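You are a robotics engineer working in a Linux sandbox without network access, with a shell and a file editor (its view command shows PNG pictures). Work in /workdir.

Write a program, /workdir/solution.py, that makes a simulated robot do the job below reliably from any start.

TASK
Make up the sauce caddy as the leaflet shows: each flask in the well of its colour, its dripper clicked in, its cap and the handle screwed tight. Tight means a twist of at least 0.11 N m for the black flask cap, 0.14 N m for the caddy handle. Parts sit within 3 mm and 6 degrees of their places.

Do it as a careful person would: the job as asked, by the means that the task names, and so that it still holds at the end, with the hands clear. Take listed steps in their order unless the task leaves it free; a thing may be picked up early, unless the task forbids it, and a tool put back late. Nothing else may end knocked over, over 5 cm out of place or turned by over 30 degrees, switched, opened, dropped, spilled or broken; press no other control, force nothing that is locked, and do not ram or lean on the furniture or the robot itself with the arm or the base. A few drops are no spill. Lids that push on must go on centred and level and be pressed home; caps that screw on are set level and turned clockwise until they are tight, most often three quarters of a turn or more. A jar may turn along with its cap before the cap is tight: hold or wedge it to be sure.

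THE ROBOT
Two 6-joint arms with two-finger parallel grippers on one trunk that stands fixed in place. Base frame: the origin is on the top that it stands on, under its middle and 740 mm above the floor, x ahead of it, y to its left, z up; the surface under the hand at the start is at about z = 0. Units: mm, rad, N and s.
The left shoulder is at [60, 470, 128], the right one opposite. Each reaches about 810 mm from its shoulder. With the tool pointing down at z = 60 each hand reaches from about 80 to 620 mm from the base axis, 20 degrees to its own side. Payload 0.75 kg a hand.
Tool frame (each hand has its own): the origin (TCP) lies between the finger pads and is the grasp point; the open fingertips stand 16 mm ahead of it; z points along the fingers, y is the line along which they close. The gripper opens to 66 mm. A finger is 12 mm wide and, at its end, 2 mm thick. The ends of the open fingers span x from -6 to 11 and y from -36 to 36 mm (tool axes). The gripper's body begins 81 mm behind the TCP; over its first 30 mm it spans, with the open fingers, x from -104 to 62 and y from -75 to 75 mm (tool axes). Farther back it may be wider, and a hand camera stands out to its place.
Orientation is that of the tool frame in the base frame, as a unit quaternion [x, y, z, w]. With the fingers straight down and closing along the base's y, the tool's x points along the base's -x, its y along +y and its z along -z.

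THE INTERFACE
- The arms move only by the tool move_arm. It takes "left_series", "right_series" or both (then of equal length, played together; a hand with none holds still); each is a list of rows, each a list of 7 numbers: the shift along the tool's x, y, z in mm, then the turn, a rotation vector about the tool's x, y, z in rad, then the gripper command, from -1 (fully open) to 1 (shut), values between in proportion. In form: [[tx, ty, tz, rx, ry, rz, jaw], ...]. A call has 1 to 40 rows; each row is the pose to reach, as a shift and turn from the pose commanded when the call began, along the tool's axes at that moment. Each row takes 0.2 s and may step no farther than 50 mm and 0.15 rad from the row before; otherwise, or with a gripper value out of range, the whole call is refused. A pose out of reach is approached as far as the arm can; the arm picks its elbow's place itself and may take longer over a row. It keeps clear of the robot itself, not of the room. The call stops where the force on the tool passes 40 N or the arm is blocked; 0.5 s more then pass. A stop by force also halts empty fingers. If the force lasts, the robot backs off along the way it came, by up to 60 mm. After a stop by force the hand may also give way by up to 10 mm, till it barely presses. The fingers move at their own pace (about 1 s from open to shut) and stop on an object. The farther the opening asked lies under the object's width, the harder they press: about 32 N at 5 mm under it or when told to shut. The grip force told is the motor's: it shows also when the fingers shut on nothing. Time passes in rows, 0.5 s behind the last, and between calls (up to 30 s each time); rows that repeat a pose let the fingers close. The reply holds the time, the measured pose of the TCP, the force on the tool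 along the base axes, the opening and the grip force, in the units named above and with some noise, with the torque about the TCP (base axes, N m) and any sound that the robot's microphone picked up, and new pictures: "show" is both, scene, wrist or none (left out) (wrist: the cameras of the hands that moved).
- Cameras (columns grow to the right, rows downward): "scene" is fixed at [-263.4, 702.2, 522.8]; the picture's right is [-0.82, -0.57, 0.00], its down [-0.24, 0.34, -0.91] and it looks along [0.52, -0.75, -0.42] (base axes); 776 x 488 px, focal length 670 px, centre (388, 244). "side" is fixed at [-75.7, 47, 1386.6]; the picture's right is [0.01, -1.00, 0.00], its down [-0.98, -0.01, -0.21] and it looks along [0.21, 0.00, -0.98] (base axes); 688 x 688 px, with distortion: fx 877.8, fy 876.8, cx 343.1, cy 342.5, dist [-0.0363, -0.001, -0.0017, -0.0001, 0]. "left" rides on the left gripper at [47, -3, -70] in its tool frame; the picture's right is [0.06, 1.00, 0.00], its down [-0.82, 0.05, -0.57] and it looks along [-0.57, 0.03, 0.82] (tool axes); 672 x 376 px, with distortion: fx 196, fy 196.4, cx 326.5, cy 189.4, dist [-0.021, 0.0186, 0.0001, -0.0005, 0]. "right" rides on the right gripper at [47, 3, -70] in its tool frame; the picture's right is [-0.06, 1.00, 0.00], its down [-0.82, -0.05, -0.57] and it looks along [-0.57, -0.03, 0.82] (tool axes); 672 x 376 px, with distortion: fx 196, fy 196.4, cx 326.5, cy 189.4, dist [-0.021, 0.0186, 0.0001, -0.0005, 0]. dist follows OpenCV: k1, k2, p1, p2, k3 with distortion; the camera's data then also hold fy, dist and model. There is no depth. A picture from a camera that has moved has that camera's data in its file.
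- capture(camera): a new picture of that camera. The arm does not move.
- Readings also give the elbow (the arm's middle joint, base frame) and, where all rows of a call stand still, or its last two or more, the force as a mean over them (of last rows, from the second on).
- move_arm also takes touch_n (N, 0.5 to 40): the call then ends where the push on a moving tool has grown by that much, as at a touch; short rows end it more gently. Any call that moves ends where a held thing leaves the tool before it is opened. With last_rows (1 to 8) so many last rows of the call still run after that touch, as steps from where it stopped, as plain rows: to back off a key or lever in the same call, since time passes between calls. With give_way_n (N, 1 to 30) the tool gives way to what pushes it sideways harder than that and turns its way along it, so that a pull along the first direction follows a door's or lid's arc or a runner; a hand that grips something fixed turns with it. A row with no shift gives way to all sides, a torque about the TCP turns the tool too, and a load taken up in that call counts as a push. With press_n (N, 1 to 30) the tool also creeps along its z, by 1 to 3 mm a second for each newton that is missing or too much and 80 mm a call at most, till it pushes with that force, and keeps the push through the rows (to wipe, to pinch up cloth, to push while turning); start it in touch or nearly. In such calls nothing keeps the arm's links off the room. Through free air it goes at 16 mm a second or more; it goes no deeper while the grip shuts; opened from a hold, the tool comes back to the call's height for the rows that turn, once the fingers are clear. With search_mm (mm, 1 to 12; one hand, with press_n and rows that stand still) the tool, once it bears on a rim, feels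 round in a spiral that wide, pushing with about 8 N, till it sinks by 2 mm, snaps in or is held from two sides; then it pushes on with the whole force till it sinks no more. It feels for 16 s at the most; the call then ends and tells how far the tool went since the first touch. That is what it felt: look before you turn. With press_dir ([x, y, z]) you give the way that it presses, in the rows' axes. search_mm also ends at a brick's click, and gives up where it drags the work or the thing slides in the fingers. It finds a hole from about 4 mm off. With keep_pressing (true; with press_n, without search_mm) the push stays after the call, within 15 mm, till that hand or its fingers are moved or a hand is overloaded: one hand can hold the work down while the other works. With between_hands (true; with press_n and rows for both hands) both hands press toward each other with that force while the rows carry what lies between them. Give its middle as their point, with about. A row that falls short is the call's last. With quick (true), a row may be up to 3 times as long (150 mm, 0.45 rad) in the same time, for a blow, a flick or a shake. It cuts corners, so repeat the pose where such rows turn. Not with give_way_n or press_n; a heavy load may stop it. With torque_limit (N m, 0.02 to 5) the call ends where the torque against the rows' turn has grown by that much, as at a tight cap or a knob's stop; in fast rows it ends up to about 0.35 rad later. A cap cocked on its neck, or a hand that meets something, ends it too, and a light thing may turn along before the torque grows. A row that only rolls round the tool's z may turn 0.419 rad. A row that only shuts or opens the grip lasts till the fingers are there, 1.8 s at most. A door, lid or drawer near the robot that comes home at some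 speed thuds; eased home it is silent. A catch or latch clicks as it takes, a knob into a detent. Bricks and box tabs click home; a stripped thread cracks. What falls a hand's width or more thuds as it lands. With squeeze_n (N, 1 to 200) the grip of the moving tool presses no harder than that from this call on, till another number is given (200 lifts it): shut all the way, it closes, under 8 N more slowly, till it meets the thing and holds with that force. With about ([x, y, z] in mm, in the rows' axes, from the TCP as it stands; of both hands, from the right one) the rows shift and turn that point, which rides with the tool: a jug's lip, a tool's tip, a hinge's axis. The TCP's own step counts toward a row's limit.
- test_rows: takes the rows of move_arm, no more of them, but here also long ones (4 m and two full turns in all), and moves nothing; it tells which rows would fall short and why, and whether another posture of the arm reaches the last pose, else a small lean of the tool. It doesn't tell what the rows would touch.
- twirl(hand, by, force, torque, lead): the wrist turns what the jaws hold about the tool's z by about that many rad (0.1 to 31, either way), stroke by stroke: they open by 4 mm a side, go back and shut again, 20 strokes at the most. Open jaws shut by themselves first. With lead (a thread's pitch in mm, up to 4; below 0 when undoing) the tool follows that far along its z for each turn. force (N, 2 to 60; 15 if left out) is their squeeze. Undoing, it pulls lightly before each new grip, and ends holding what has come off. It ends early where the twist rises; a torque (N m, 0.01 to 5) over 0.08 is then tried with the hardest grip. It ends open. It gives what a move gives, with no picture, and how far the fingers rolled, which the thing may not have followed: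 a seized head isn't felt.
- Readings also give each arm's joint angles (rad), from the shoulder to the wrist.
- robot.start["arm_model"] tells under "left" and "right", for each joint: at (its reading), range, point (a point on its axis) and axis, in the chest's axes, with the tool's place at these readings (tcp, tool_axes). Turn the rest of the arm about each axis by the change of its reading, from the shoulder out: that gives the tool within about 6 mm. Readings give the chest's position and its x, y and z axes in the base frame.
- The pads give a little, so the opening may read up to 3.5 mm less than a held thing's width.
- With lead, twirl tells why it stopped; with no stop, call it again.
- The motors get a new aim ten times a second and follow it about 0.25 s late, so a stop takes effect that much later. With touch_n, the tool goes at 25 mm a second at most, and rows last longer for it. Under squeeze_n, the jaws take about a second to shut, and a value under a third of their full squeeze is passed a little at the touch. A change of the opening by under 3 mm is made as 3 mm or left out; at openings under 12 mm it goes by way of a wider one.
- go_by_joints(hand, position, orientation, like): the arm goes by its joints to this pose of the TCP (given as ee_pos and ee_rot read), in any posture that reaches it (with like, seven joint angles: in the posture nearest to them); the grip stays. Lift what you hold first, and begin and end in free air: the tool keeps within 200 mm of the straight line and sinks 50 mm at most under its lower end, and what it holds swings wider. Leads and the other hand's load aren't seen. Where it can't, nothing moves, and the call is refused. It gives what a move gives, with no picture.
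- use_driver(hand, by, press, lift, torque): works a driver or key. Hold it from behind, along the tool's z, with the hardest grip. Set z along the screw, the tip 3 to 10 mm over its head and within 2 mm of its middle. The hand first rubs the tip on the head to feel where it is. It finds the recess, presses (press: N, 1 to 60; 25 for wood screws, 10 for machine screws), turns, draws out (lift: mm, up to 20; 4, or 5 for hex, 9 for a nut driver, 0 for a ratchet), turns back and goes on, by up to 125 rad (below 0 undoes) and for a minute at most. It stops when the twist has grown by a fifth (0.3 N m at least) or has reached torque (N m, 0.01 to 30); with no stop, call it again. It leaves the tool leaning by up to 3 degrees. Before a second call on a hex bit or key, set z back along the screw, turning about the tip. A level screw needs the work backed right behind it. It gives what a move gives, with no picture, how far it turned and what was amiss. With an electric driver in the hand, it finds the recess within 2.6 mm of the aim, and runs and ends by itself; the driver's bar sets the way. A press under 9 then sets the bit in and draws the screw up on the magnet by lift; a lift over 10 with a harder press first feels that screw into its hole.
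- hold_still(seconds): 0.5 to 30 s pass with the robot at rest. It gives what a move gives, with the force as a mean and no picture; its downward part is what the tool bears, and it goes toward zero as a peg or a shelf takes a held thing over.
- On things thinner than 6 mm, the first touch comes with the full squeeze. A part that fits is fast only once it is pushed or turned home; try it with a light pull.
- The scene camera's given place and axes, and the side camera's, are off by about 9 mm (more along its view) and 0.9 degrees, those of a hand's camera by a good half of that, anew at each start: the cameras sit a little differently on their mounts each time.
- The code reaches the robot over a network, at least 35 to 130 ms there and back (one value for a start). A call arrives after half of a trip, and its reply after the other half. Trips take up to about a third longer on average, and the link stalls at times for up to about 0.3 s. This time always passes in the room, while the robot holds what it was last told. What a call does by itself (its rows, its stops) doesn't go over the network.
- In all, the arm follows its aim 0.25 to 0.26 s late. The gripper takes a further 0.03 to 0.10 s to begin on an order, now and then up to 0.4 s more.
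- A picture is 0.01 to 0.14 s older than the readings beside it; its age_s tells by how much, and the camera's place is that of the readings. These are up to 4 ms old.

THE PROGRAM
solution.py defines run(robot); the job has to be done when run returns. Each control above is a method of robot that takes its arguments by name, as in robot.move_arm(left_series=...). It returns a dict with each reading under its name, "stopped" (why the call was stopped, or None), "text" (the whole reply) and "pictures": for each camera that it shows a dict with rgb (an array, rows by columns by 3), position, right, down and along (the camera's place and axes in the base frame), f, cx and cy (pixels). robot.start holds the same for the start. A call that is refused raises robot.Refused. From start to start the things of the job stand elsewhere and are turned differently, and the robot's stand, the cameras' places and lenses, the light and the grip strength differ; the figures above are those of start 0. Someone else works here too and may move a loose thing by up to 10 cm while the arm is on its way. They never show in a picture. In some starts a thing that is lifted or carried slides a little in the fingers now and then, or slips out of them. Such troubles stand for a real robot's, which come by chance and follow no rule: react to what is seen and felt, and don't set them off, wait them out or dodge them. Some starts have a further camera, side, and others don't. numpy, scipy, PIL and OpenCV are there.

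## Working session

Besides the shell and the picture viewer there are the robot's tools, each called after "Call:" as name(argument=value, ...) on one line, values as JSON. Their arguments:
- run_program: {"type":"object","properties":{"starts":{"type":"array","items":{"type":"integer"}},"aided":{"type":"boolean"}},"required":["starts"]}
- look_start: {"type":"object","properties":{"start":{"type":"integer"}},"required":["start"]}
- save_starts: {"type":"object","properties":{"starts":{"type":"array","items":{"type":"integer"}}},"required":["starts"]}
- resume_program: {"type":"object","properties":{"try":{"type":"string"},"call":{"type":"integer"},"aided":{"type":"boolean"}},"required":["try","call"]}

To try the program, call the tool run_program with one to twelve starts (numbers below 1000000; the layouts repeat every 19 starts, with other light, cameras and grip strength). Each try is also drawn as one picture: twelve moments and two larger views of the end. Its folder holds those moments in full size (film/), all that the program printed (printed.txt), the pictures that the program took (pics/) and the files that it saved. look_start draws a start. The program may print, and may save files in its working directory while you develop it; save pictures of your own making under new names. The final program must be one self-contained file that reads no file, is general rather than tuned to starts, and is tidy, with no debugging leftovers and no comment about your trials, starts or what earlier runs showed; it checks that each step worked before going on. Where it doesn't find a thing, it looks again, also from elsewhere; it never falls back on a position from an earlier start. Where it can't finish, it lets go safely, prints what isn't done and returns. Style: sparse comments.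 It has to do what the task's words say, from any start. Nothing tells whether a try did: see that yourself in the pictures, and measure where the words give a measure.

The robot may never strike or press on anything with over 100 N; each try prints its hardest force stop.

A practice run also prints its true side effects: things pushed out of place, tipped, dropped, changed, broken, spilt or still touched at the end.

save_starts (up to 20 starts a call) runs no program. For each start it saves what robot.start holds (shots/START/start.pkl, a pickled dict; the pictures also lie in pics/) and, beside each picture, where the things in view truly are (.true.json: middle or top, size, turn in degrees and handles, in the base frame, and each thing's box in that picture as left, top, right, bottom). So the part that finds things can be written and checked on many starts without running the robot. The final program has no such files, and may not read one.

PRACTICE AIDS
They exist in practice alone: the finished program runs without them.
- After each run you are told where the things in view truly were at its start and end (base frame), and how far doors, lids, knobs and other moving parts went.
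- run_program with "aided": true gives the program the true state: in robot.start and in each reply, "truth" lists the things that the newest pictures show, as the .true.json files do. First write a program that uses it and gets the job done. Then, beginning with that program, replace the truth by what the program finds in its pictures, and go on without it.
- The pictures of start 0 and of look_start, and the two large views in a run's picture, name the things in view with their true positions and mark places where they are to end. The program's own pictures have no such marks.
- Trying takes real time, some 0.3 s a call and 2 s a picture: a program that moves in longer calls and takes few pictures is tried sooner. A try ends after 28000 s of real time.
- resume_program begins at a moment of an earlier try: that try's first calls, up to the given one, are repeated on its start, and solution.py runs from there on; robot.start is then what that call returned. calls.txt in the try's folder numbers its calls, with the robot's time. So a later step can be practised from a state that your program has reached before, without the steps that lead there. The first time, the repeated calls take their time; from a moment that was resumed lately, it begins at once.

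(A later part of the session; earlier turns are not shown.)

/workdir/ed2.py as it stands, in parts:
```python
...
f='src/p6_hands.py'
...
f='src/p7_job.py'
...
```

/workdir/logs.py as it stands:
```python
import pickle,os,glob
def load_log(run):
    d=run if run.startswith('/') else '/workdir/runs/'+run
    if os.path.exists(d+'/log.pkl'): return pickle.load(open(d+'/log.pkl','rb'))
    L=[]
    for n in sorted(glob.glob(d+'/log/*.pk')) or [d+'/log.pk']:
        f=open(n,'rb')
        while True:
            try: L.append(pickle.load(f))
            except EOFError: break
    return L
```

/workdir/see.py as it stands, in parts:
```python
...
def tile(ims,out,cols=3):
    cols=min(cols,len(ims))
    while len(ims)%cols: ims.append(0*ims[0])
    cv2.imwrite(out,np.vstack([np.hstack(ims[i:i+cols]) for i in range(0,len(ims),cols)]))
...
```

Call:
run_program(starts=[2001,2002,2003,2004,2005,2006,2007,2008,2009,2010,2011,2012])

```text
start 2001: the program ran to its end; ended at 1753 s after 908 calls; force stops 0; side effects: none; picture: runs/043_start2001/film.png
truly, at the start (base frame, mm): sauce caddy middle [419.0, 85.0, 20.0], turned 100.0 degrees; red sauce flask middle [462.0, 229.0, 62.0], turned 170.0 degrees; yellow sauce flask middle [457.0, 336.0, 62.0], turned -69.0 degrees; green sauce flask middle [216.0, 49.0, 62.0], turned 60.0 degrees; brown sauce flask middle [350.0, 348.0, 62.0], turned 158.0 degrees; white dripper middle [431.0, -47.0, 34.0], turned -89.0 degrees; black flask cap middle [359.0, -225.0, 16.0], turned -173.0 degrees; white dripper middle [432.0, -89.0, 34.0], turned -89.0 degrees; black flask cap middle [197.0, -333.0, 16.0], turned 119.0 degrees; white dripper middle [433.0, -131.0, 34.0], turned -89.0 degrees;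 black flask cap middle [275.0, -193.0, 16.0], turned 47.0 degrees; white dripper middle [434.0, -173.0, 34.0], turned -89.0 degrees; black flask cap middle [202.0, -200.0, 16.0], turned -39.0 degrees; caddy handle middle [273.0, -287.0, 10.0], turned -76.0 degrees; dripper holder middle [433.0, -131.0, 15.0], turned -89.0 degrees; leaflet middle [656.0, 77.0, 133.0], turned -91.0 degrees
truly, at the end (base frame, mm): sauce caddy middle [420.0, 87.0, 20.0], turned 101.0 degrees; red sauce flask middle [390.0, 44.0, 70.0], turned -172.0 degrees; yellow sauce flask middle [376.0, 117.0, 70.0], turned -172.0 degrees; green sauce flask middle [463.0, 58.0, 70.0], turned 8.0 degrees; brown sauce flask middle [449.0, 131.0, 70.0], turned 98.0 degrees; white dripper middle [390.0, 44.0, 136.0], turned -81.0 degrees; black flask cap middle [390.0, 44.0, 135.0], turned -137.0 degrees; white dripper middle [449.0, 131.0, 136.0], turned -67.0 degrees; black flask cap middle [376.0, 117.0, 135.0], turned -100.0 degrees; white dripper middle [463.0, 58.0, 136.0], turned -112.0 degrees; black flask cap middle [463.0, 58.0, 135.0], turned 62.0 degrees; black flask cap middle [449.0, 131.0, 135.0], turned -18.0 degrees; caddy handle middle [420.0, 87.0, 115.0], turned -124.0 degrees; dripper holder middle [431.0, -132.0, 15.0], turned -89.0 degrees
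the fingers did not close on the dripper
the cap does not sit right
the caddy is made up

start 2002: the program ran to its end; ended at 1426 s after 731 calls; force stops 0; side effects: none; picture: runs/043_start2002/film.png
truly, at the start (base frame, mm): sauce caddy middle [320.0, 71.0, 20.0], turned -91.0 degrees; red sauce flask middle [313.0, 268.0, 62.0], turned -41.0 degrees; yellow sauce flask middle [399.0, 327.0, 62.0], turned -160.0 degrees; green sauce flask middle [298.0, 367.0, 62.0], turned -44.0 degrees; brown sauce flask middle [439.0, -5.0, 62.0], turned -84.0 degrees; white dripper middle [362.0, -61.0, 34.0], turned -92.0 degrees; black flask cap middle [457.0, 81.0, 16.0], turned 83.0 degrees; white dripper middle [361.0, -103.0, 34.0], turned -92.0 degrees; black flask cap middle [107.0, -175.0, 16.0], turned 83.0 degrees; white dripper middle [360.0, -145.0, 34.0], turned -92.0 degrees; black flask cap middle [430.0, -343.0, 16.0], turned -96.0 degrees; white dripper middle [359.0, -187.0, 34.0], turned -92.0 degrees; black flask cap middle [470.0, -237.0, 16.0], turned 85.0 degrees; caddy handle middle [207.0, -379.0, 10.0], turned -126.0 degrees; dripper holder middle [360.0, -145.0, 15.0], turned -92.0 degrees; leaflet middle [619.0, 17.0, 133.0], turned -97.0 degrees
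truly, at the end (base frame, mm): sauce caddy middle [320.0, 70.0, 20.0], turned -92.0 degrees; red sauce flask middle [358.0, 106.0, 70.0], turned -94.0 degrees; yellow sauce flask middle [356.0, 32.0, 70.0], turned 87.0 degrees; green sauce flask middle [284.0, 108.0, 70.0], turned -94.0 degrees; brown sauce flask middle [282.0, 34.0, 70.0], turned -94.0 degrees; white dripper middle [284.0, 108.0, 136.0], turned -94.0 degrees; black flask cap middle [358.0, 106.0, 135.0], turned 34.0 degrees; white dripper middle [358.0, 106.0, 136.0], turned -63.0 degrees; black flask cap middle [284.0, 108.0, 135.0], turned 109.0 degrees; black flask cap middle [282.0, 34.0, 135.0], turned -37.0 degrees; white dripper middle [356.0, 32.0, 136.0], turned -78.0 degrees; black flask cap middle [356.0, 32.0, 135.0], turned 113.0 degrees; caddy handle middle [320.0, 70.0, 115.0], turned -152.0 degrees; dripper holder middle [357.0, -147.0, 15.0], turned -91.0 degrees
the cap is not where it was
the caddy is made up

start 2003: the program ran to its end; ended at 1347 s after 704 calls; force stops 0; side effects: none; picture: runs/043_start2003/film.png
truly, at the start (base frame, mm): sauce caddy middle [314.0, -30.0, 20.0], turned -10.0 degrees; red sauce flask middle [232.0, 200.0, 62.0], turned 143.0 degrees; yellow sauce flask middle [283.0, 313.0, 62.0], turned -144.0 degrees; green sauce flask middle [252.0, 97.0, 62.0], turned 74.0 degrees; brown sauce flask middle [77.0, 139.0, 62.0], turned -108.0 degrees; white dripper middle [270.0, -171.0, 34.0], turned -90.0 degrees; black flask cap middle [189.0, -342.0, 16.0], turned -147.0 degrees; white dripper middle [270.0, -213.0, 34.0], turned -90.0 degrees; black flask cap middle [382.0, -246.0, 16.0], turned 13.0 degrees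; white dripper middle [270.0, -255.0, 34.0], turned -90.0 degrees; black flask cap middle [187.0, -203.0, 16.0], turned 155.0 degrees; white dripper middle [270.0, -297.0, 34.0], turned -90.0 degrees; black flask cap middle [223.0, -417.0, 16.0], turned -155.0 degrees; caddy handle middle [13.0, -150.0, 10.0], turned -116.0 degrees; dripper holder middle [270.0, -255.0, 15.0], turned -90.0 degrees
truly, at the end (base frame, mm): sauce caddy middle [314.0, -29.0, 20.0], turned -10.0 degrees; red sauce flask middle [284.0, 14.0, 70.0], turned 77.0 degrees; yellow sauce flask middle [358.0, 1.0, 70.0], turned 169.0 degrees; green sauce flask middle [271.0, -59.0, 70.0], turned 77.0 degrees; brown sauce flask middle [344.0, -72.0, 70.0], turned -103.0 degrees; white dripper middle [284.0, 14.0, 136.0], turned -89.0 degrees; black flask cap middle [344.0, -72.0, 135.0], turned -155.0 degrees; white dripper middle [271.0, -59.0, 136.0], turned -88.0 degrees; black flask cap middle [358.0, 1.0, 135.0], turned 32.0 degrees; white dripper middle [344.0, -72.0, 136.0], turned -88.0 degrees; black flask cap middle [284.0, 14.0, 135.0], turned 142.0 degrees; white dripper middle [358.0, 1.0, 136.0], turned -85.0 degrees; black flask cap middle [271.0, -59.0, 135.0], turned -123.0 degrees; caddy handle middle [314.0, -29.0, 115.0], turned -145.0 degrees; dripper holder middle [269.0, -258.0, 15.0], turned -90.0 degrees
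the caddy is made up

start 2004: the program ran to its end; ended at 1593 s after 826 calls; force stops 0; side effects: none; picture: runs/043_start2004/film.png
truly, at the start (base frame, mm): sauce caddy middle [413.0, 64.0, 20.0], turned -111.0 degrees; red sauce flask middle [452.0, 288.0, 62.0], turned 180.0 degrees; yellow sauce flask middle [344.0, 231.0, 62.0], turned 144.0 degrees; green sauce flask middle [227.0, 147.0, 62.0], turned 101.0 degrees; brown sauce flask middle [257.0, 376.0, 62.0], turned -64.0 degrees; white dripper middle [370.0, -71.0, 34.0], turned -90.0 degrees; black flask cap middle [219.0, -273.0, 16.0], turned 37.0 degrees; white dripper middle [370.0, -113.0, 34.0], turned -90.0 degrees; black flask cap middle [507.0, -109.0, 16.0], turned 3.0 degrees; white dripper middle [370.0, -155.0, 34.0], turned -90.0 degrees; black flask cap middle [495.0, -292.0, 16.0], turned -17.0 degrees; white dripper middle [370.0, -197.0, 34.0], turned -90.0 degrees; black flask cap middle [501.0, -224.0, 16.0], turned -140.0 degrees; caddy handle middle [238.0, -331.0, 10.0], turned -73.0 degrees; dripper holder middle [370.0, -155.0, 15.0], turned -90.0 degrees; leaflet middle [666.0, 162.0, 133.0], turned -86.0 degrees
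truly, at the end (base frame, mm): sauce caddy middle [412.0, 64.0, 20.0], turned -112.0 degrees; red sauce flask middle [461.0, 85.0, 70.0], turned 157.0 degrees; yellow sauce flask middle [433.0, 16.0, 70.0], turned 156.0 degrees; green sauce flask middle [392.0, 112.0, 70.0], turned 156.0 degrees; brown sauce flask middle [364.0, 43.0, 70.0], turned -23.0 degrees; white dripper middle [461.0, 85.0, 136.0], turned -115.0 degrees; black flask cap middle [461.0, 85.0, 135.0], turned 178.0 degrees; white dripper middle [392.0, 112.0, 136.0], turned -86.0 degrees; black flask cap middle [433.0, 16.0, 135.0], turned 26.0 degrees; white dripper middle [433.0, 16.0, 136.0], turned -84.0 degrees; black flask cap middle [364.0, 43.0, 135.0], turned 22.0 degrees; white dripper middle [364.0, 43.0, 136.0], turned -81.0 degrees; black flask cap middle [392.0, 112.0, 135.0], turned -15.0 degrees; caddy handle middle [412.0, 64.0, 115.0], turned 176.0 degrees; dripper holder middle [369.0, -154.0, 15.0], turned -91.0 degrees
the caddy is made up

start 2005: the program ran to its end; ended at 1474 s after 789 calls; force stops 0; side effects: none; picture: runs/043_start2005/film.png
truly, at the start (base frame, mm): sauce caddy middle [313.0, -7.0, 20.0], turned 165.0 degrees; red sauce flask middle [205.0, 203.0, 62.0], turned 3.0 degrees; yellow sauce flask middle [310.0, 158.0, 62.0], turned -148.0 degrees; green sauce flask middle [-1.0, 170.0, 62.0], turned -41.0 degrees; brown sauce flask middle [120.0, 182.0, 62.0], turned 93.0 degrees; white dripper middle [212.0, -181.0, 34.0], turned -97.0 degrees; black flask cap middle [357.0, -181.0, 16.0], turned -112.0 degrees; white dripper middle [206.0, -222.0, 34.0], turned -97.0 degrees; black flask cap middle [97.0, -332.0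, 16.0], turned -10.0 degrees; white dripper middle [201.0, -264.0, 34.0], turned -97.0 degrees; black flask cap middle [179.0, -64.0, 16.0], turned 88.0 degrees; white dripper middle [196.0, -306.0, 34.0], turned -97.0 degrees; black flask cap middle [92.0, -116.0, 16.0], turned -30.0 degrees; caddy handle middle [244.0, -290.0, 10.0], turned -29.0 degrees; dripper holder middle [201.0, -264.0, 15.0], turned -97.0 degrees; leaflet middle [549.0, -119.0, 133.0], turned -91.0 degrees
truly, at the end (base frame, mm): sauce caddy middle [316.0, -15.0, 20.0], turned 160.0 degrees; red sauce flask middle [338.0, -62.0, 70.0], turned -22.0 degrees; yellow sauce flask middle [268.0, -37.0, 70.0], turned -112.0 degrees; green sauce flask middle [363.0, 7.0, 70.0], turned 68.0 degrees; brown sauce flask middle [293.0, 32.0, 70.0], turned 158.0 degrees; white dripper middle [268.0, -37.0, 136.0], turned -112.0 degrees; black flask cap middle [338.0, -62.0, 135.0], turned -90.0 degrees; white dripper middle [338.0, -62.0, 136.0], turned -97.0 degrees; black flask cap middle [268.0, -37.0, 135.0], turned -32.0 degrees; white dripper middle [293.0, 32.0, 136.0], turned -97.0 degrees; black flask cap middle [293.0, 32.0, 135.0], turned 178.0 degrees; white dripper middle [363.0, 7.0, 136.0], turned -97.0 degrees; black flask cap middle [363.0, 7.0, 135.0], turned 60.0 degrees; caddy handle middle [316.0, -15.0, 115.0], turned 72.0 degrees; dripper holder middle [200.0, -266.0, 15.0], turned -97.0 degrees
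the caddy is made up

start 2006: the program ran to its end; ended at 1316 s after 705 calls; force stops 0; side effects: none; picture: runs/043_start2006/film.png
truly, at the start (base frame, mm): sauce caddy middle [204.0, 17.0, 20.0], turned 0.0 degrees; red sauce flask middle [240.0, 367.0, 62.0], turned 157.0 degrees; yellow sauce flask middle [387.0, 142.0, 62.0], turned 110.0 degrees; green sauce flask middle [469.0, 242.0, 62.0], turned 136.0 degrees; brown sauce flask middle [252.0, 229.0, 62.0], turned -157.0 degrees; white dripper middle [314.0, -106.0, 34.0], turned -92.0 degrees; black flask cap middle [436.0, -224.0, 16.0], turned -69.0 degrees; white dripper middle [313.0, -148.0, 34.0], turned -92.0 degrees; black flask cap middle [134.0, -338.0, 16.0], turned 42.0 degrees; white dripper middle [312.0, -190.0, 34.0], turned -92.0 degrees; black flask cap middle [308.0, -401.0, 16.0], turned 0.0 degrees; white dripper middle [311.0, -232.0, 34.0], turned -92.0 degrees; black flask cap middle [352.0, -33.0, 16.0], turned -138.0 degrees; caddy handle middle [162.0, -204.0, 10.0], turned 174.0 degrees; dripper holder middle [312.0, -190.0, 15.0], turned -92.0 degrees; leaflet middle [596.0, -49.0, 133.0], turned -93.0 degrees
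truly, at the end (base frame, mm): sauce caddy middle [204.0, 17.0, 20.0], turned 0.0 degrees; red sauce flask middle [167.0, 54.0, 70.0], turned 87.0 degrees; yellow sauce flask middle [241.0, 54.0, 70.0], turned 87.0 degrees; green sauce flask middle [167.0, -20.0, 70.0], turned 177.0 degrees; brown sauce flask middle [241.0, -20.0, 70.0], turned -93.0 degrees; white dripper middle [241.0, 54.0, 136.0], turned -77.0 degrees; black flask cap middle [167.0, -20.0, 135.0], turned -72.0 degrees; white dripper middle [167.0, 54.0, 136.0], turned -63.0 degrees; black flask cap middle [241.0, -20.0, 135.0], turned 47.0 degrees; white dripper middle [167.0, -20.0, 136.0], turned -62.0 degrees; black flask cap middle [167.0, 54.0, 135.0], turned 50.0 degrees; white dripper middle [241.0, -20.0, 136.0], turned -63.0 degrees; black flask cap middle [241.0, 54.0, 135.0], turned -126.0 degrees; caddy handle middle [204.0, 17.0, 115.0], turned -150.0 degrees; dripper holder middle [310.0, -194.0, 15.0], turned -91.0 degrees
the caddy is made up

start 2007: the program ran to its end; ended at 1372 s after 725 calls; force stops 0; side effects: none; picture: runs/043_start2007/film.png
truly, at the start (base frame, mm): sauce caddy middle [309.0, 67.0, 20.0], turned -91.0 degrees; red sauce flask middle [332.0, 231.0, 62.0], turned -22.0 degrees; yellow sauce flask middle [248.0, 183.0, 62.0], turned 6.0 degrees; green sauce flask middle [141.0, 296.0, 62.0], turned -23.0 degrees; brown sauce flask middle [394.0, 325.0, 62.0], turned 133.0 degrees; white dripper middle [370.0, -71.0, 34.0], turned -90.0 degrees; black flask cap middle [174.0, -164.0, 16.0], turned 28.0 degrees; white dripper middle [370.0, -113.0, 34.0], turned -90.0 degrees; black flask cap middle [89.0, -218.0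, 16.0], turned -107.0 degrees; white dripper middle [370.0, -155.0, 34.0], turned -90.0 degrees; black flask cap middle [255.0, -233.0, 16.0], turned 17.0 degrees; white dripper middle [370.0, -197.0, 34.0], turned -90.0 degrees; black flask cap middle [353.0, -295.0, 16.0], turned -9.0 degrees; caddy handle middle [463.0, 19.0, 10.0], turned -38.0 degrees; dripper holder middle [370.0, -155.0, 15.0], turned -90.0 degrees; leaflet middle [641.0, -16.0, 133.0], turned -90.0 degrees
truly, at the end (base frame, mm): sauce caddy middle [308.0, 67.0, 20.0], turned -93.0 degrees; red sauce flask middle [346.0, 103.0, 70.0], turned -95.0 degrees; yellow sauce flask middle [343.0, 29.0, 70.0], turned -5.0 degrees; green sauce flask middle [272.0, 106.0, 70.0], turned -5.0 degrees; brown sauce flask middle [269.0, 32.0, 70.0], turned 175.0 degrees; white dripper middle [272.0, 106.0, 136.0], turned -49.0 degrees; black flask cap middle [346.0, 103.0, 135.0], turned 55.0 degrees; white dripper middle [346.0, 103.0, 136.0], turned -75.0 degrees; black flask cap middle [269.0, 32.0, 135.0], turned -131.0 degrees; white dripper middle [343.0, 29.0, 136.0], turned -81.0 degrees; black flask cap middle [343.0, 29.0, 135.0], turned -1.0 degrees; white dripper middle [269.0, 32.0, 136.0], turned -80.0 degrees; black flask cap middle [272.0, 106.0, 135.0], turned -179.0 degrees; caddy handle middle [308.0, 67.0, 115.0], turned -93.0 degrees; dripper holder middle [369.0, -157.0, 15.0], turned -90.0 degrees
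the cap is not where it was
the caddy is made up

start 2008: the program ran to its end; ended at 1399 s after 715 calls; force stops 0; side effects: none; picture: runs/043_start2008/film.png
truly, at the start (base frame, mm): sauce caddy middle [323.0, -29.0, 20.0], turned -88.0 degrees; red sauce flask middle [445.0, 17.0, 62.0], turned 112.0 degrees; yellow sauce flask middle [298.0, 108.0, 62.0], turned 9.0 degrees; green sauce flask middle [280.0, 274.0, 62.0], turned -94.0 degrees; brown sauce flask middle [445.0, -117.0, 62.0], turned -144.0 degrees; white dripper middle [351.0, -149.0, 34.0], turned -88.0 degrees; black flask cap middle [164.0, -244.0, 16.0], turned -38.0 degrees; white dripper middle [353.0, -191.0, 34.0], turned -88.0 degrees; black flask cap middle [235.0, -377.0, 16.0], turned -67.0 degrees; white dripper middle [354.0, -233.0, 34.0], turned -88.0 degrees; black flask cap middle [187.0, -183.0, 16.0], turned -180.0 degrees; white dripper middle [356.0, -275.0, 34.0], turned -88.0 degrees; black flask cap middle [229.0, -273.0, 16.0], turned -66.0 degrees; caddy handle middle [425.0, -412.0, 10.0], turned -116.0 degrees; dripper holder middle [354.0, -233.0, 15.0], turned -88.0 degrees; leaflet middle [641.0, 37.0, 133.0], turned -98.0 degrees
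truly, at the end (base frame, mm): sauce caddy middle [322.0, -27.0, 20.0], turned -90.0 degrees; red sauce flask middle [359.0, 10.0, 70.0], turned 89.0 degrees; yellow sauce flask middle [359.0, -64.0, 70.0], turned -2.0 degrees; green sauce flask middle [285.0, 10.0, 70.0], turned 178.0 degrees; brown sauce flask middle [285.0, -64.0, 70.0], turned -92.0 degrees; white dripper middle [359.0, 10.0, 136.0], turned -77.0 degrees; black flask cap middle [285.0, 10.0, 135.0], turned 109.0 degrees; white dripper middle [285.0, -64.0, 136.0], turned -62.0 degrees; black flask cap middle [359.0, -64.0, 135.0], turned -54.0 degrees; white dripper middle [359.0, -64.0, 136.0], turned -77.0 degrees; black flask cap middle [285.0, -64.0, 135.0], turned 172.0 degrees; white dripper middle [285.0, 10.0, 136.0], turned -152.0 degrees; black flask cap middle [359.0, 10.0, 135.0], turned -54.0 degrees; caddy handle middle [322.0, -27.0, 115.0], turned -120.0 degrees; dripper holder middle [349.0, -235.0, 15.0], turned -87.0 degrees
the caddy is made up

start 2009: the program ran to its end; ended at 1381 s after 733 calls; force stops 0; side effects: none; picture: runs/043_start2009/film.png
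truly, at the start (base frame, mm): sauce caddy middle [243.0, 23.0, 20.0], turned -83.0 degrees; red sauce flask middle [319.0, 260.0, 62.0], turned 122.0 degrees; yellow sauce flask middle [325.0, 180.0, 62.0], turned 38.0 degrees; green sauce flask middle [217.0, 235.0, 62.0], turned 132.0 degrees; brown sauce flask middle [114.0, 159.0, 62.0], turned 19.0 degrees; white dripper middle [312.0, -102.0, 34.0], turned -88.0 degrees; black flask cap middle [228.0, -142.0, 16.0], turned -168.0 degrees; white dripper middle [313.0, -144.0, 34.0], turned -88.0 degrees; black flask cap middle [427.0, -79.0, 16.0], turned 119.0 degrees; white dripper middle [314.0, -186.0, 34.0], turned -88.0 degrees; black flask cap middle [139.0, -181.0, 16.0], turned 138.0 degrees; white dripper middle [316.0, -228.0, 34.0], turned -88.0 degrees; black flask cap middle [437.0, -168.0, 16.0], turned -108.0 degrees; caddy handle middle [85.0, -252.0, 10.0], turned -78.0 degrees; dripper holder middle [314.0, -186.0, 15.0], turned -88.0 degrees; leaflet middle [589.0, 34.0, 133.0], turned -95.0 degrees
truly, at the end (base frame, mm): sauce caddy middle [242.0, 24.0, 20.0], turned -83.0 degrees; red sauce flask middle [275.0, 65.0, 70.0], turned 94.0 degrees; yellow sauce flask middle [283.0, -9.0, 70.0], turned 94.0 degrees; green sauce flask middle [201.0, 56.0, 70.0], turned 94.0 degrees; brown sauce flask middle [210.0, -17.0, 70.0], turned 94.0 degrees; white dripper middle [201.0, 56.0, 136.0], turned -70.0 degrees; black flask cap middle [210.0, -17.0, 135.0], turned -104.0 degrees; white dripper middle [275.0, 65.0, 136.0], turned -71.0 degrees; black flask cap middle [275.0, 65.0, 135.0], turned 129.0 degrees; white dripper middle [210.0, -17.0, 136.0], turned -70.0 degrees; black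 flask cap middle [201.0, 56.0, 135.0], turned 148.0 degrees; white dripper middle [283.0, -9.0, 136.0], turned -71.0 degrees; black flask cap middle [283.0, -9.0, 135.0], turned -139.0 degrees; caddy handle middle [242.0, 24.0, 115.0], turned -158.0 degrees; dripper holder middle [313.0, -190.0, 15.0], turned -88.0 degrees
the caddy is made up

start 2010: the program ran to its end; ended at 1560 s after 813 calls; force stops 0; side effects: none; picture: runs/043_start2010/film.png
truly, at the start (base frame, mm): sauce caddy middle [196.0, 79.0, 20.0], turned -98.0 degrees; red sauce flask middle [189.0, 283.0, 62.0], turned 129.0 degrees; yellow sauce flask middle [292.0, 397.0, 62.0], turned 164.0 degrees; green sauce flask middle [131.0, 203.0, 62.0], turned 174.0 degrees; brown sauce flask middle [334.0, 211.0, 62.0], turned 177.0 degrees; white dripper middle [265.0, -50.0, 34.0], turned -90.0 degrees; black flask cap middle [431.0, -206.0, 16.0], turned -171.0 degrees; white dripper middle [265.0, -92.0, 34.0], turned -90.0 degrees; black flask cap middle [352.0, -178.0, 16.0], turned 56.0 degrees; white dripper middle [265.0, -134.0, 34.0], turned -90.0 degrees; black flask cap middle [51.0, -175.0, 16.0], turned 20.0 degrees; white dripper middle [265.0, -176.0, 34.0], turned -90.0 degrees; black flask cap middle [120.0, -89.0, 16.0], turned 161.0 degrees; caddy handle middle [178.0, -284.0, 10.0], turned -178.0 degrees; dripper holder middle [265.0, -134.0, 15.0], turned -90.0 degrees; leaflet middle [538.0, 66.0, 133.0], turned -77.0 degrees
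truly, at the end (base frame, mm): sauce caddy middle [197.0, 78.0, 20.0], turned -103.0 degrees; red sauce flask middle [241.0, 105.0, 70.0], turned 74.0 degrees; yellow sauce flask middle [224.0, 33.0, 70.0], turned -16.0 degrees; green sauce flask middle [169.0, 122.0, 70.0], turned 165.0 degrees; brown sauce flask middle [152.0, 50.0, 70.0], turned 165.0 degrees; white dripper middle [169.0, 122.0, 136.0], turned 165.0 degrees; black flask cap middle [169.0, 122.0, 135.0], turned -127.0 degrees; white dripper middle [241.0, 105.0, 136.0], turned -91.0 degrees; black flask cap middle [152.0, 50.0, 135.0], turned -49.0 degrees; white dripper middle [152.0, 50.0, 136.0], turned 60.0 degrees; black flask cap middle [224.0, 33.0, 135.0], turned -4.0 degrees; white dripper middle [224.0, 33.0, 136.0], turned -92.0 degrees; black flask cap middle [241.0, 105.0, 135.0], turned 99.0 degrees; caddy handle middle [197.0, 78.0, 115.0], turned -118.0 degrees; dripper holder middle [264.0, -134.0, 15.0], turned -90.0 degrees
the caddy is made up

start 2011: the program ran to its end; ended at 1806 s after 963 calls; force stops 0; side effects: none; picture: runs/043_start2011/film.png
truly, at the start (base frame, mm): sauce caddy middle [318.0, -45.0, 20.0], turned -92.0 degrees; red sauce flask middle [354.0, 125.0, 62.0], turned 80.0 degrees; yellow sauce flask middle [285.0, 142.0, 62.0], turned 25.0 degrees; green sauce flask middle [135.0, 250.0, 62.0], turned 131.0 degrees; brown sauce flask middle [450.0, 91.0, 62.0], turned -113.0 degrees; white dripper middle [401.0, -179.0, 34.0], turned -94.0 degrees; black flask cap middle [293.0, -214.0, 16.0], turned -115.0 degrees; white dripper middle [398.0, -221.0, 34.0], turned -94.0 degrees; black flask cap middle [117.0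, -164.0, 16.0], turned 83.0 degrees; white dripper middle [395.0, -263.0, 34.0], turned -94.0 degrees; black flask cap middle [198.0, -268.0, 16.0], turned -131.0 degrees; white dripper middle [392.0, -304.0, 34.0], turned -94.0 degrees; black flask cap middle [207.0, -427.0, 16.0], turned -100.0 degrees; caddy handle middle [475.0, -33.0, 10.0], turned -13.0 degrees; dripper holder middle [395.0, -263.0, 15.0], turned -94.0 degrees
truly, at the end (base frame, mm): sauce caddy middle [316.0, -43.0, 20.0], turned -93.0 degrees; red sauce flask middle [355.0, -7.0, 70.0], turned 85.0 degrees; yellow sauce flask middle [352.0, -81.0, 70.0], turned -5.0 degrees; green sauce flask middle [281.0, -4.0, 70.0], turned 85.0 degrees; brown sauce flask middle [278.0, -78.0, 70.0], turned -95.0 degrees; white dripper middle [355.0, -7.0, 136.0], turned -79.0 degrees; black flask cap middle [355.0, -7.0, 135.0], turned -103.0 degrees; white dripper middle [278.0, -78.0, 136.0], turned -80.0 degrees; black flask cap middle [352.0, -81.0, 135.0], turned 63.0 degrees; white dripper middle [352.0, -81.0, 136.0], turned -65.0 degrees; black flask cap middle [281.0, -4.0, 135.0], turned -120.0 degrees; white dripper middle [281.0, -4.0, 136.0], turned -51.0 degrees; black flask cap middle [278.0, -78.0, 135.0], turned -57.0 degrees; caddy handle middle [316.0, -43.0, 115.0], turned 74.0 degrees; dripper holder middle [391.0, -267.0, 15.0], turned -94.0 degrees
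the handle does not go into its place
the caddy is made up

start 2012: the program ran to its end; ended at 1403 s after 753 calls; force stops 0; side effects: none; picture: runs/043_start2012/film.png
truly, at the start (base frame, mm): sauce caddy middle [314.0, 58.0, 20.0], turned -97.0 degrees; red sauce flask middle [171.0, 300.0, 62.0], turned 76.0 degrees; yellow sauce flask middle [461.0, 1.0, 62.0], turned -89.0 degrees; green sauce flask middle [301.0, 373.0, 62.0], turned 60.0 degrees; brown sauce flask middle [172.0, 189.0, 62.0], turned 122.0 degrees; white dripper middle [375.0, -65.0, 34.0], turned -88.0 degrees; black flask cap middle [205.0, -273.0, 16.0], turned 50.0 degrees; white dripper middle [376.0, -107.0, 34.0], turned -88.0 degrees; black flask cap middle [297.0, 224.0, 16.0], turned -178.0 degrees; white dripper middle [378.0, -149.0, 34.0], turned -88.0 degrees; black flask cap middle [164.0, -17.0, 16.0], turned 107.0 degrees; white dripper middle [379.0, -191.0, 34.0], turned -88.0 degrees; black flask cap middle [527.0, -189.0, 16.0], turned -152.0 degrees; caddy handle middle [367.0, -363.0, 10.0], turned -90.0 degrees; dripper holder middle [378.0, -149.0, 15.0], turned -88.0 degrees; leaflet middle [633.0, 203.0, 133.0], turned -83.0 degrees
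truly, at the end (base frame, mm): sauce caddy middle [311.0, 61.0, 20.0], turned -104.0 degrees; red sauce flask middle [355.0, 88.0, 70.0], turned -16.0 degrees; yellow sauce flask middle [338.0, 16.0, 70.0], turned -106.0 degrees; green sauce flask middle [283.0, 106.0, 70.0], turned -16.0 degrees; brown sauce flask middle [266.0, 34.0, 70.0], turned 164.0 degrees; white dripper middle [355.0, 88.0, 136.0], turned -62.0 degrees; black flask cap middle [266.0, 34.0, 135.0], turned 48.0 degrees; white dripper middle [283.0, 106.0, 136.0], turned -107.0 degrees; black flask cap middle [283.0, 106.0, 135.0], turned 139.0 degrees; white dripper middle [338.0, 16.0, 136.0], turned -91.0 degrees; black flask cap middle [355.0, 88.0, 135.0], turned 129.0 degrees; white dripper middle [266.0, 34.0, 136.0], turned -77.0 degrees; black flask cap middle [338.0, 16.0, 135.0], turned -126.0 degrees; caddy handle middle [311.0, 61.0, 115.0], turned -134.0 degrees; dripper holder middle [376.0, -150.0, 15.0], turned -88.0 degrees
something has slipped out of the left hand
the caddy is made up
```

```bash
cd /workdir && ls runs/043_start2001 runs/043_start2001/film; ls runs/043_start2001/pics | wc -l; ls runs/043_start2001/pics | head -5;  ls runs/043_start2001/pics | tail -3; sed -n 140,146p runs/043_start2001/calls.txt; cat see.py
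```

```text
runs/043_start2001:
calls.txt
film
film.png
pics
printed.txt
solution.py

runs/043_start2001/film:
00_0s.png
01_57s.png
02_103s.png
03_170s.png
04_273s.png
05_431s.png
06_597s.png
07_825s.png
08_1018s.png
09_1255s.png
10_1466s.png
11_1753s.png
422
000_left.json
000_left.png
000_right.json
000_right.png
000_scene.json
961_left.png
971_left.json
971_left.png
140 240.4 s move_arm
141 242.8 s move_arm
142 245.2 s move_arm
143 247.6 s move_arm
144 249.0 s move_arm
145 250.0 s move_arm
146 252.2 s move_arm
import sys,cv2,numpy as np
from logs import load_log
def tile(ims,out,cols=3):
    cols=min(cols,len(ims))
    while len(ims)%cols: ims.append(0*ims[0])
    cv2.imwrite(out,np.vstack([np.hstack(ims[i:i+cols]) for i in range(0,len(ims),cols)]))
if __name__=='__main__':
    a=sys.argv[1:];crop=(150,0,520,376);s=1.2;cols=3
    if a[0].startswith('c='): v=list(map(float,a.pop(0)[2:].split(',')));crop=list(map(int,v[:4]));s=v[4];cols=int(v[5]) if len(v)>5 else 3
    ims=[]
    for x in a:
        if '_' in x: L=load_log(x);continue
        c=int(x)
        while L[c][0]!='capture': c-=1
        im=list(L[c][2]['pictures'].values())[0]['rgb'][crop[1]:crop[3],crop[0]:crop[2],::-1];im=cv2.resize(im,None,fx=s,fy=s,interpolation=cv2.INTER_CUBIC);cv2.putText(im,str(c),(5,20),0,.7,(0,255,255),2);ims.append(im)
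    tile(ims,'/tmp/m.png',cols)
```

View /workdir/runs/043_start2001/film.png

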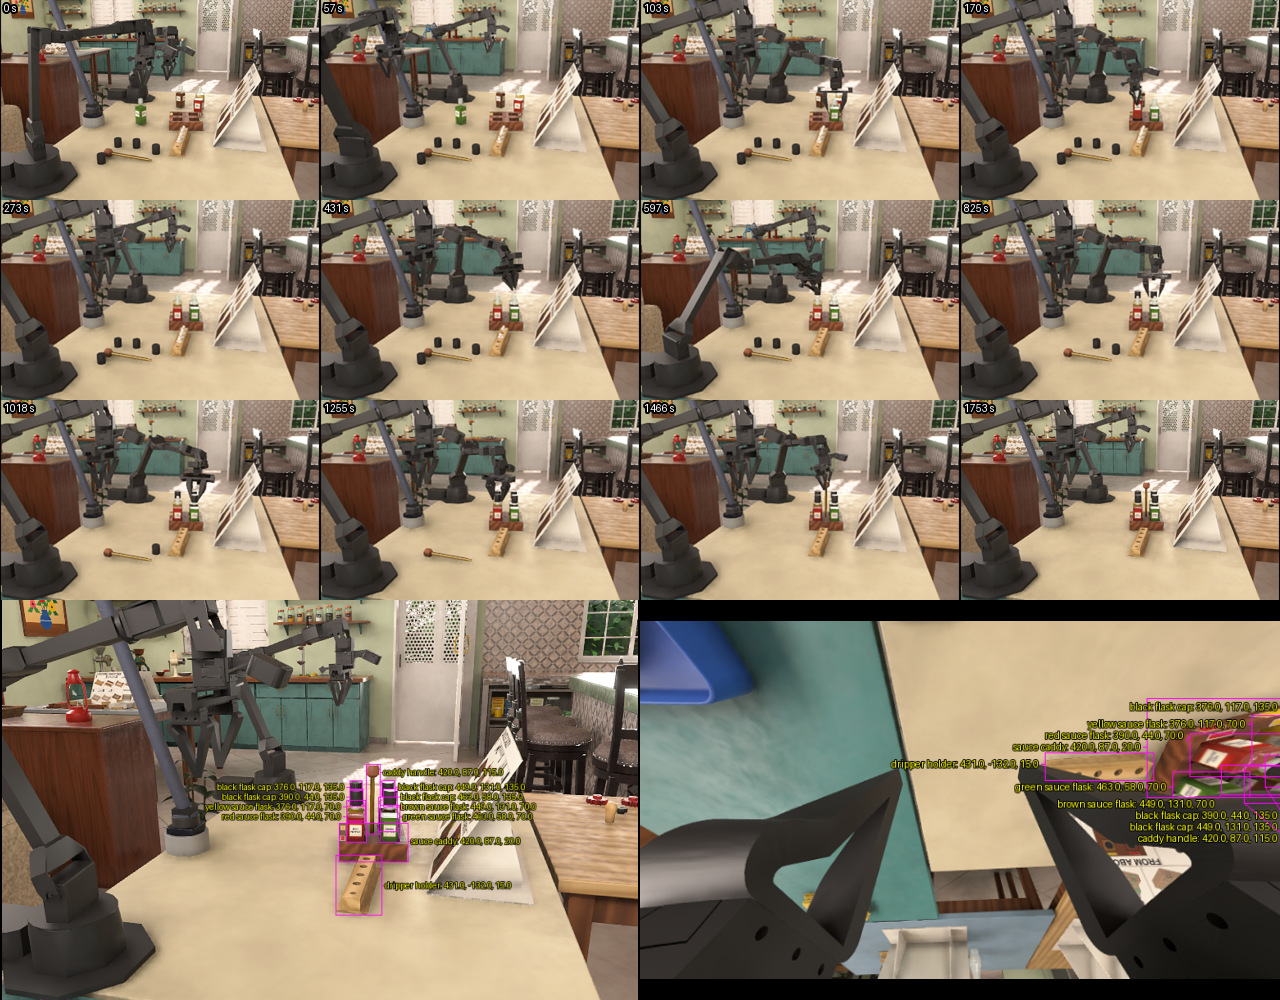

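```bash
cd /workdir && cat runs/043_start2001/pics/971_left.json | head -c 600; echo; ls runs/043_start2001/pics | grep png | sed 's/.png//; s/_left/l/; s/_right/r/' | tr '\n' ' ' | cut -c1-700; echo; cat > pv.py <<'EOF'
"""pv.py run lo hi count : montage of saved pictures"""
import sys,glob,cv2,numpy as np
from see import tile
a=sys.argv[1:];ims=[]
while a:
    r,lo,hi,n=a[0],*map(int,a[1:4]);a=a[4:]
    F=sorted((int(f.split('/')[-1].split('_')[0]),f) for f in glob.glob('runs/%s/pics/*t.png'%r));F=[f for f in F if lo<=f[0]<=hi]
    for k in sorted(set(np.linspace(0,len(F)-1,n).astype(int))):
        im=cv2.imread(F[k][1])[0:290,190:470].copy();cv2.putText(im,r[-4:]+' '+F[k][1].split('/')[-1][:5],(5,20),0,.6,(0,255,255),2);ims.append(im)
tile(ims,'/tmp/m.png',6)
EOF
python pv.py 043_start2001 140 400 18 043_start2002 230 330 6
```

```text
{"position": [363.7, 108.2, 265.8], "right": [0.4668, 0.8838, 0.0314], "down": [0.6014, -0.3432, 0.7215], "along": [0.6484, -0.3179, -0.6917], "f": 196.0, "cx": 326.5, "cy": 189.4, "fy": 196.4, "dist": [-0.021, 0.0186, 0.0001, -0.0005, 0], "model": "radial", "age_s": 0.069}
000l 000r 000_scene 000_side 004l 006l 009l 011l 014l 016l 019l 023r 025r 028r 030r 033r 035r 038r 044l 046l 051l 053l 056l 058l 063l 068l 072l 074l 078l 080l 083l 085l 091l 096l 099l 102l 106l 109l 111l 113l 119l 124l 127l 129l 133l 135l 137l 139l 145l 149l 153l 157l 161l 163l 177l 179l 181l 183l 185l 189r 191r 193r 195r 197r 201r 203r 205r 208r 213r 215r 218r 220r 222r 225r 229r 237r 241l 243l 252l 254l 256l 258l 266l 271l 276l 282l 288l 293r 295r 300r 302r 304r 306r 315r 321r 325r 327r 335r 337r 339r 341r 351r 360r 363r 365r 368r 370r 372r 374r 378r 382r 386l 390l 402l 414l 426l 435l 438l 440l 445l 447l 450l 452l 455l 459l 462l 466l 481l 492l 501l 509l 512l 515l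 522l 524l 526l 528l 531l 5
```

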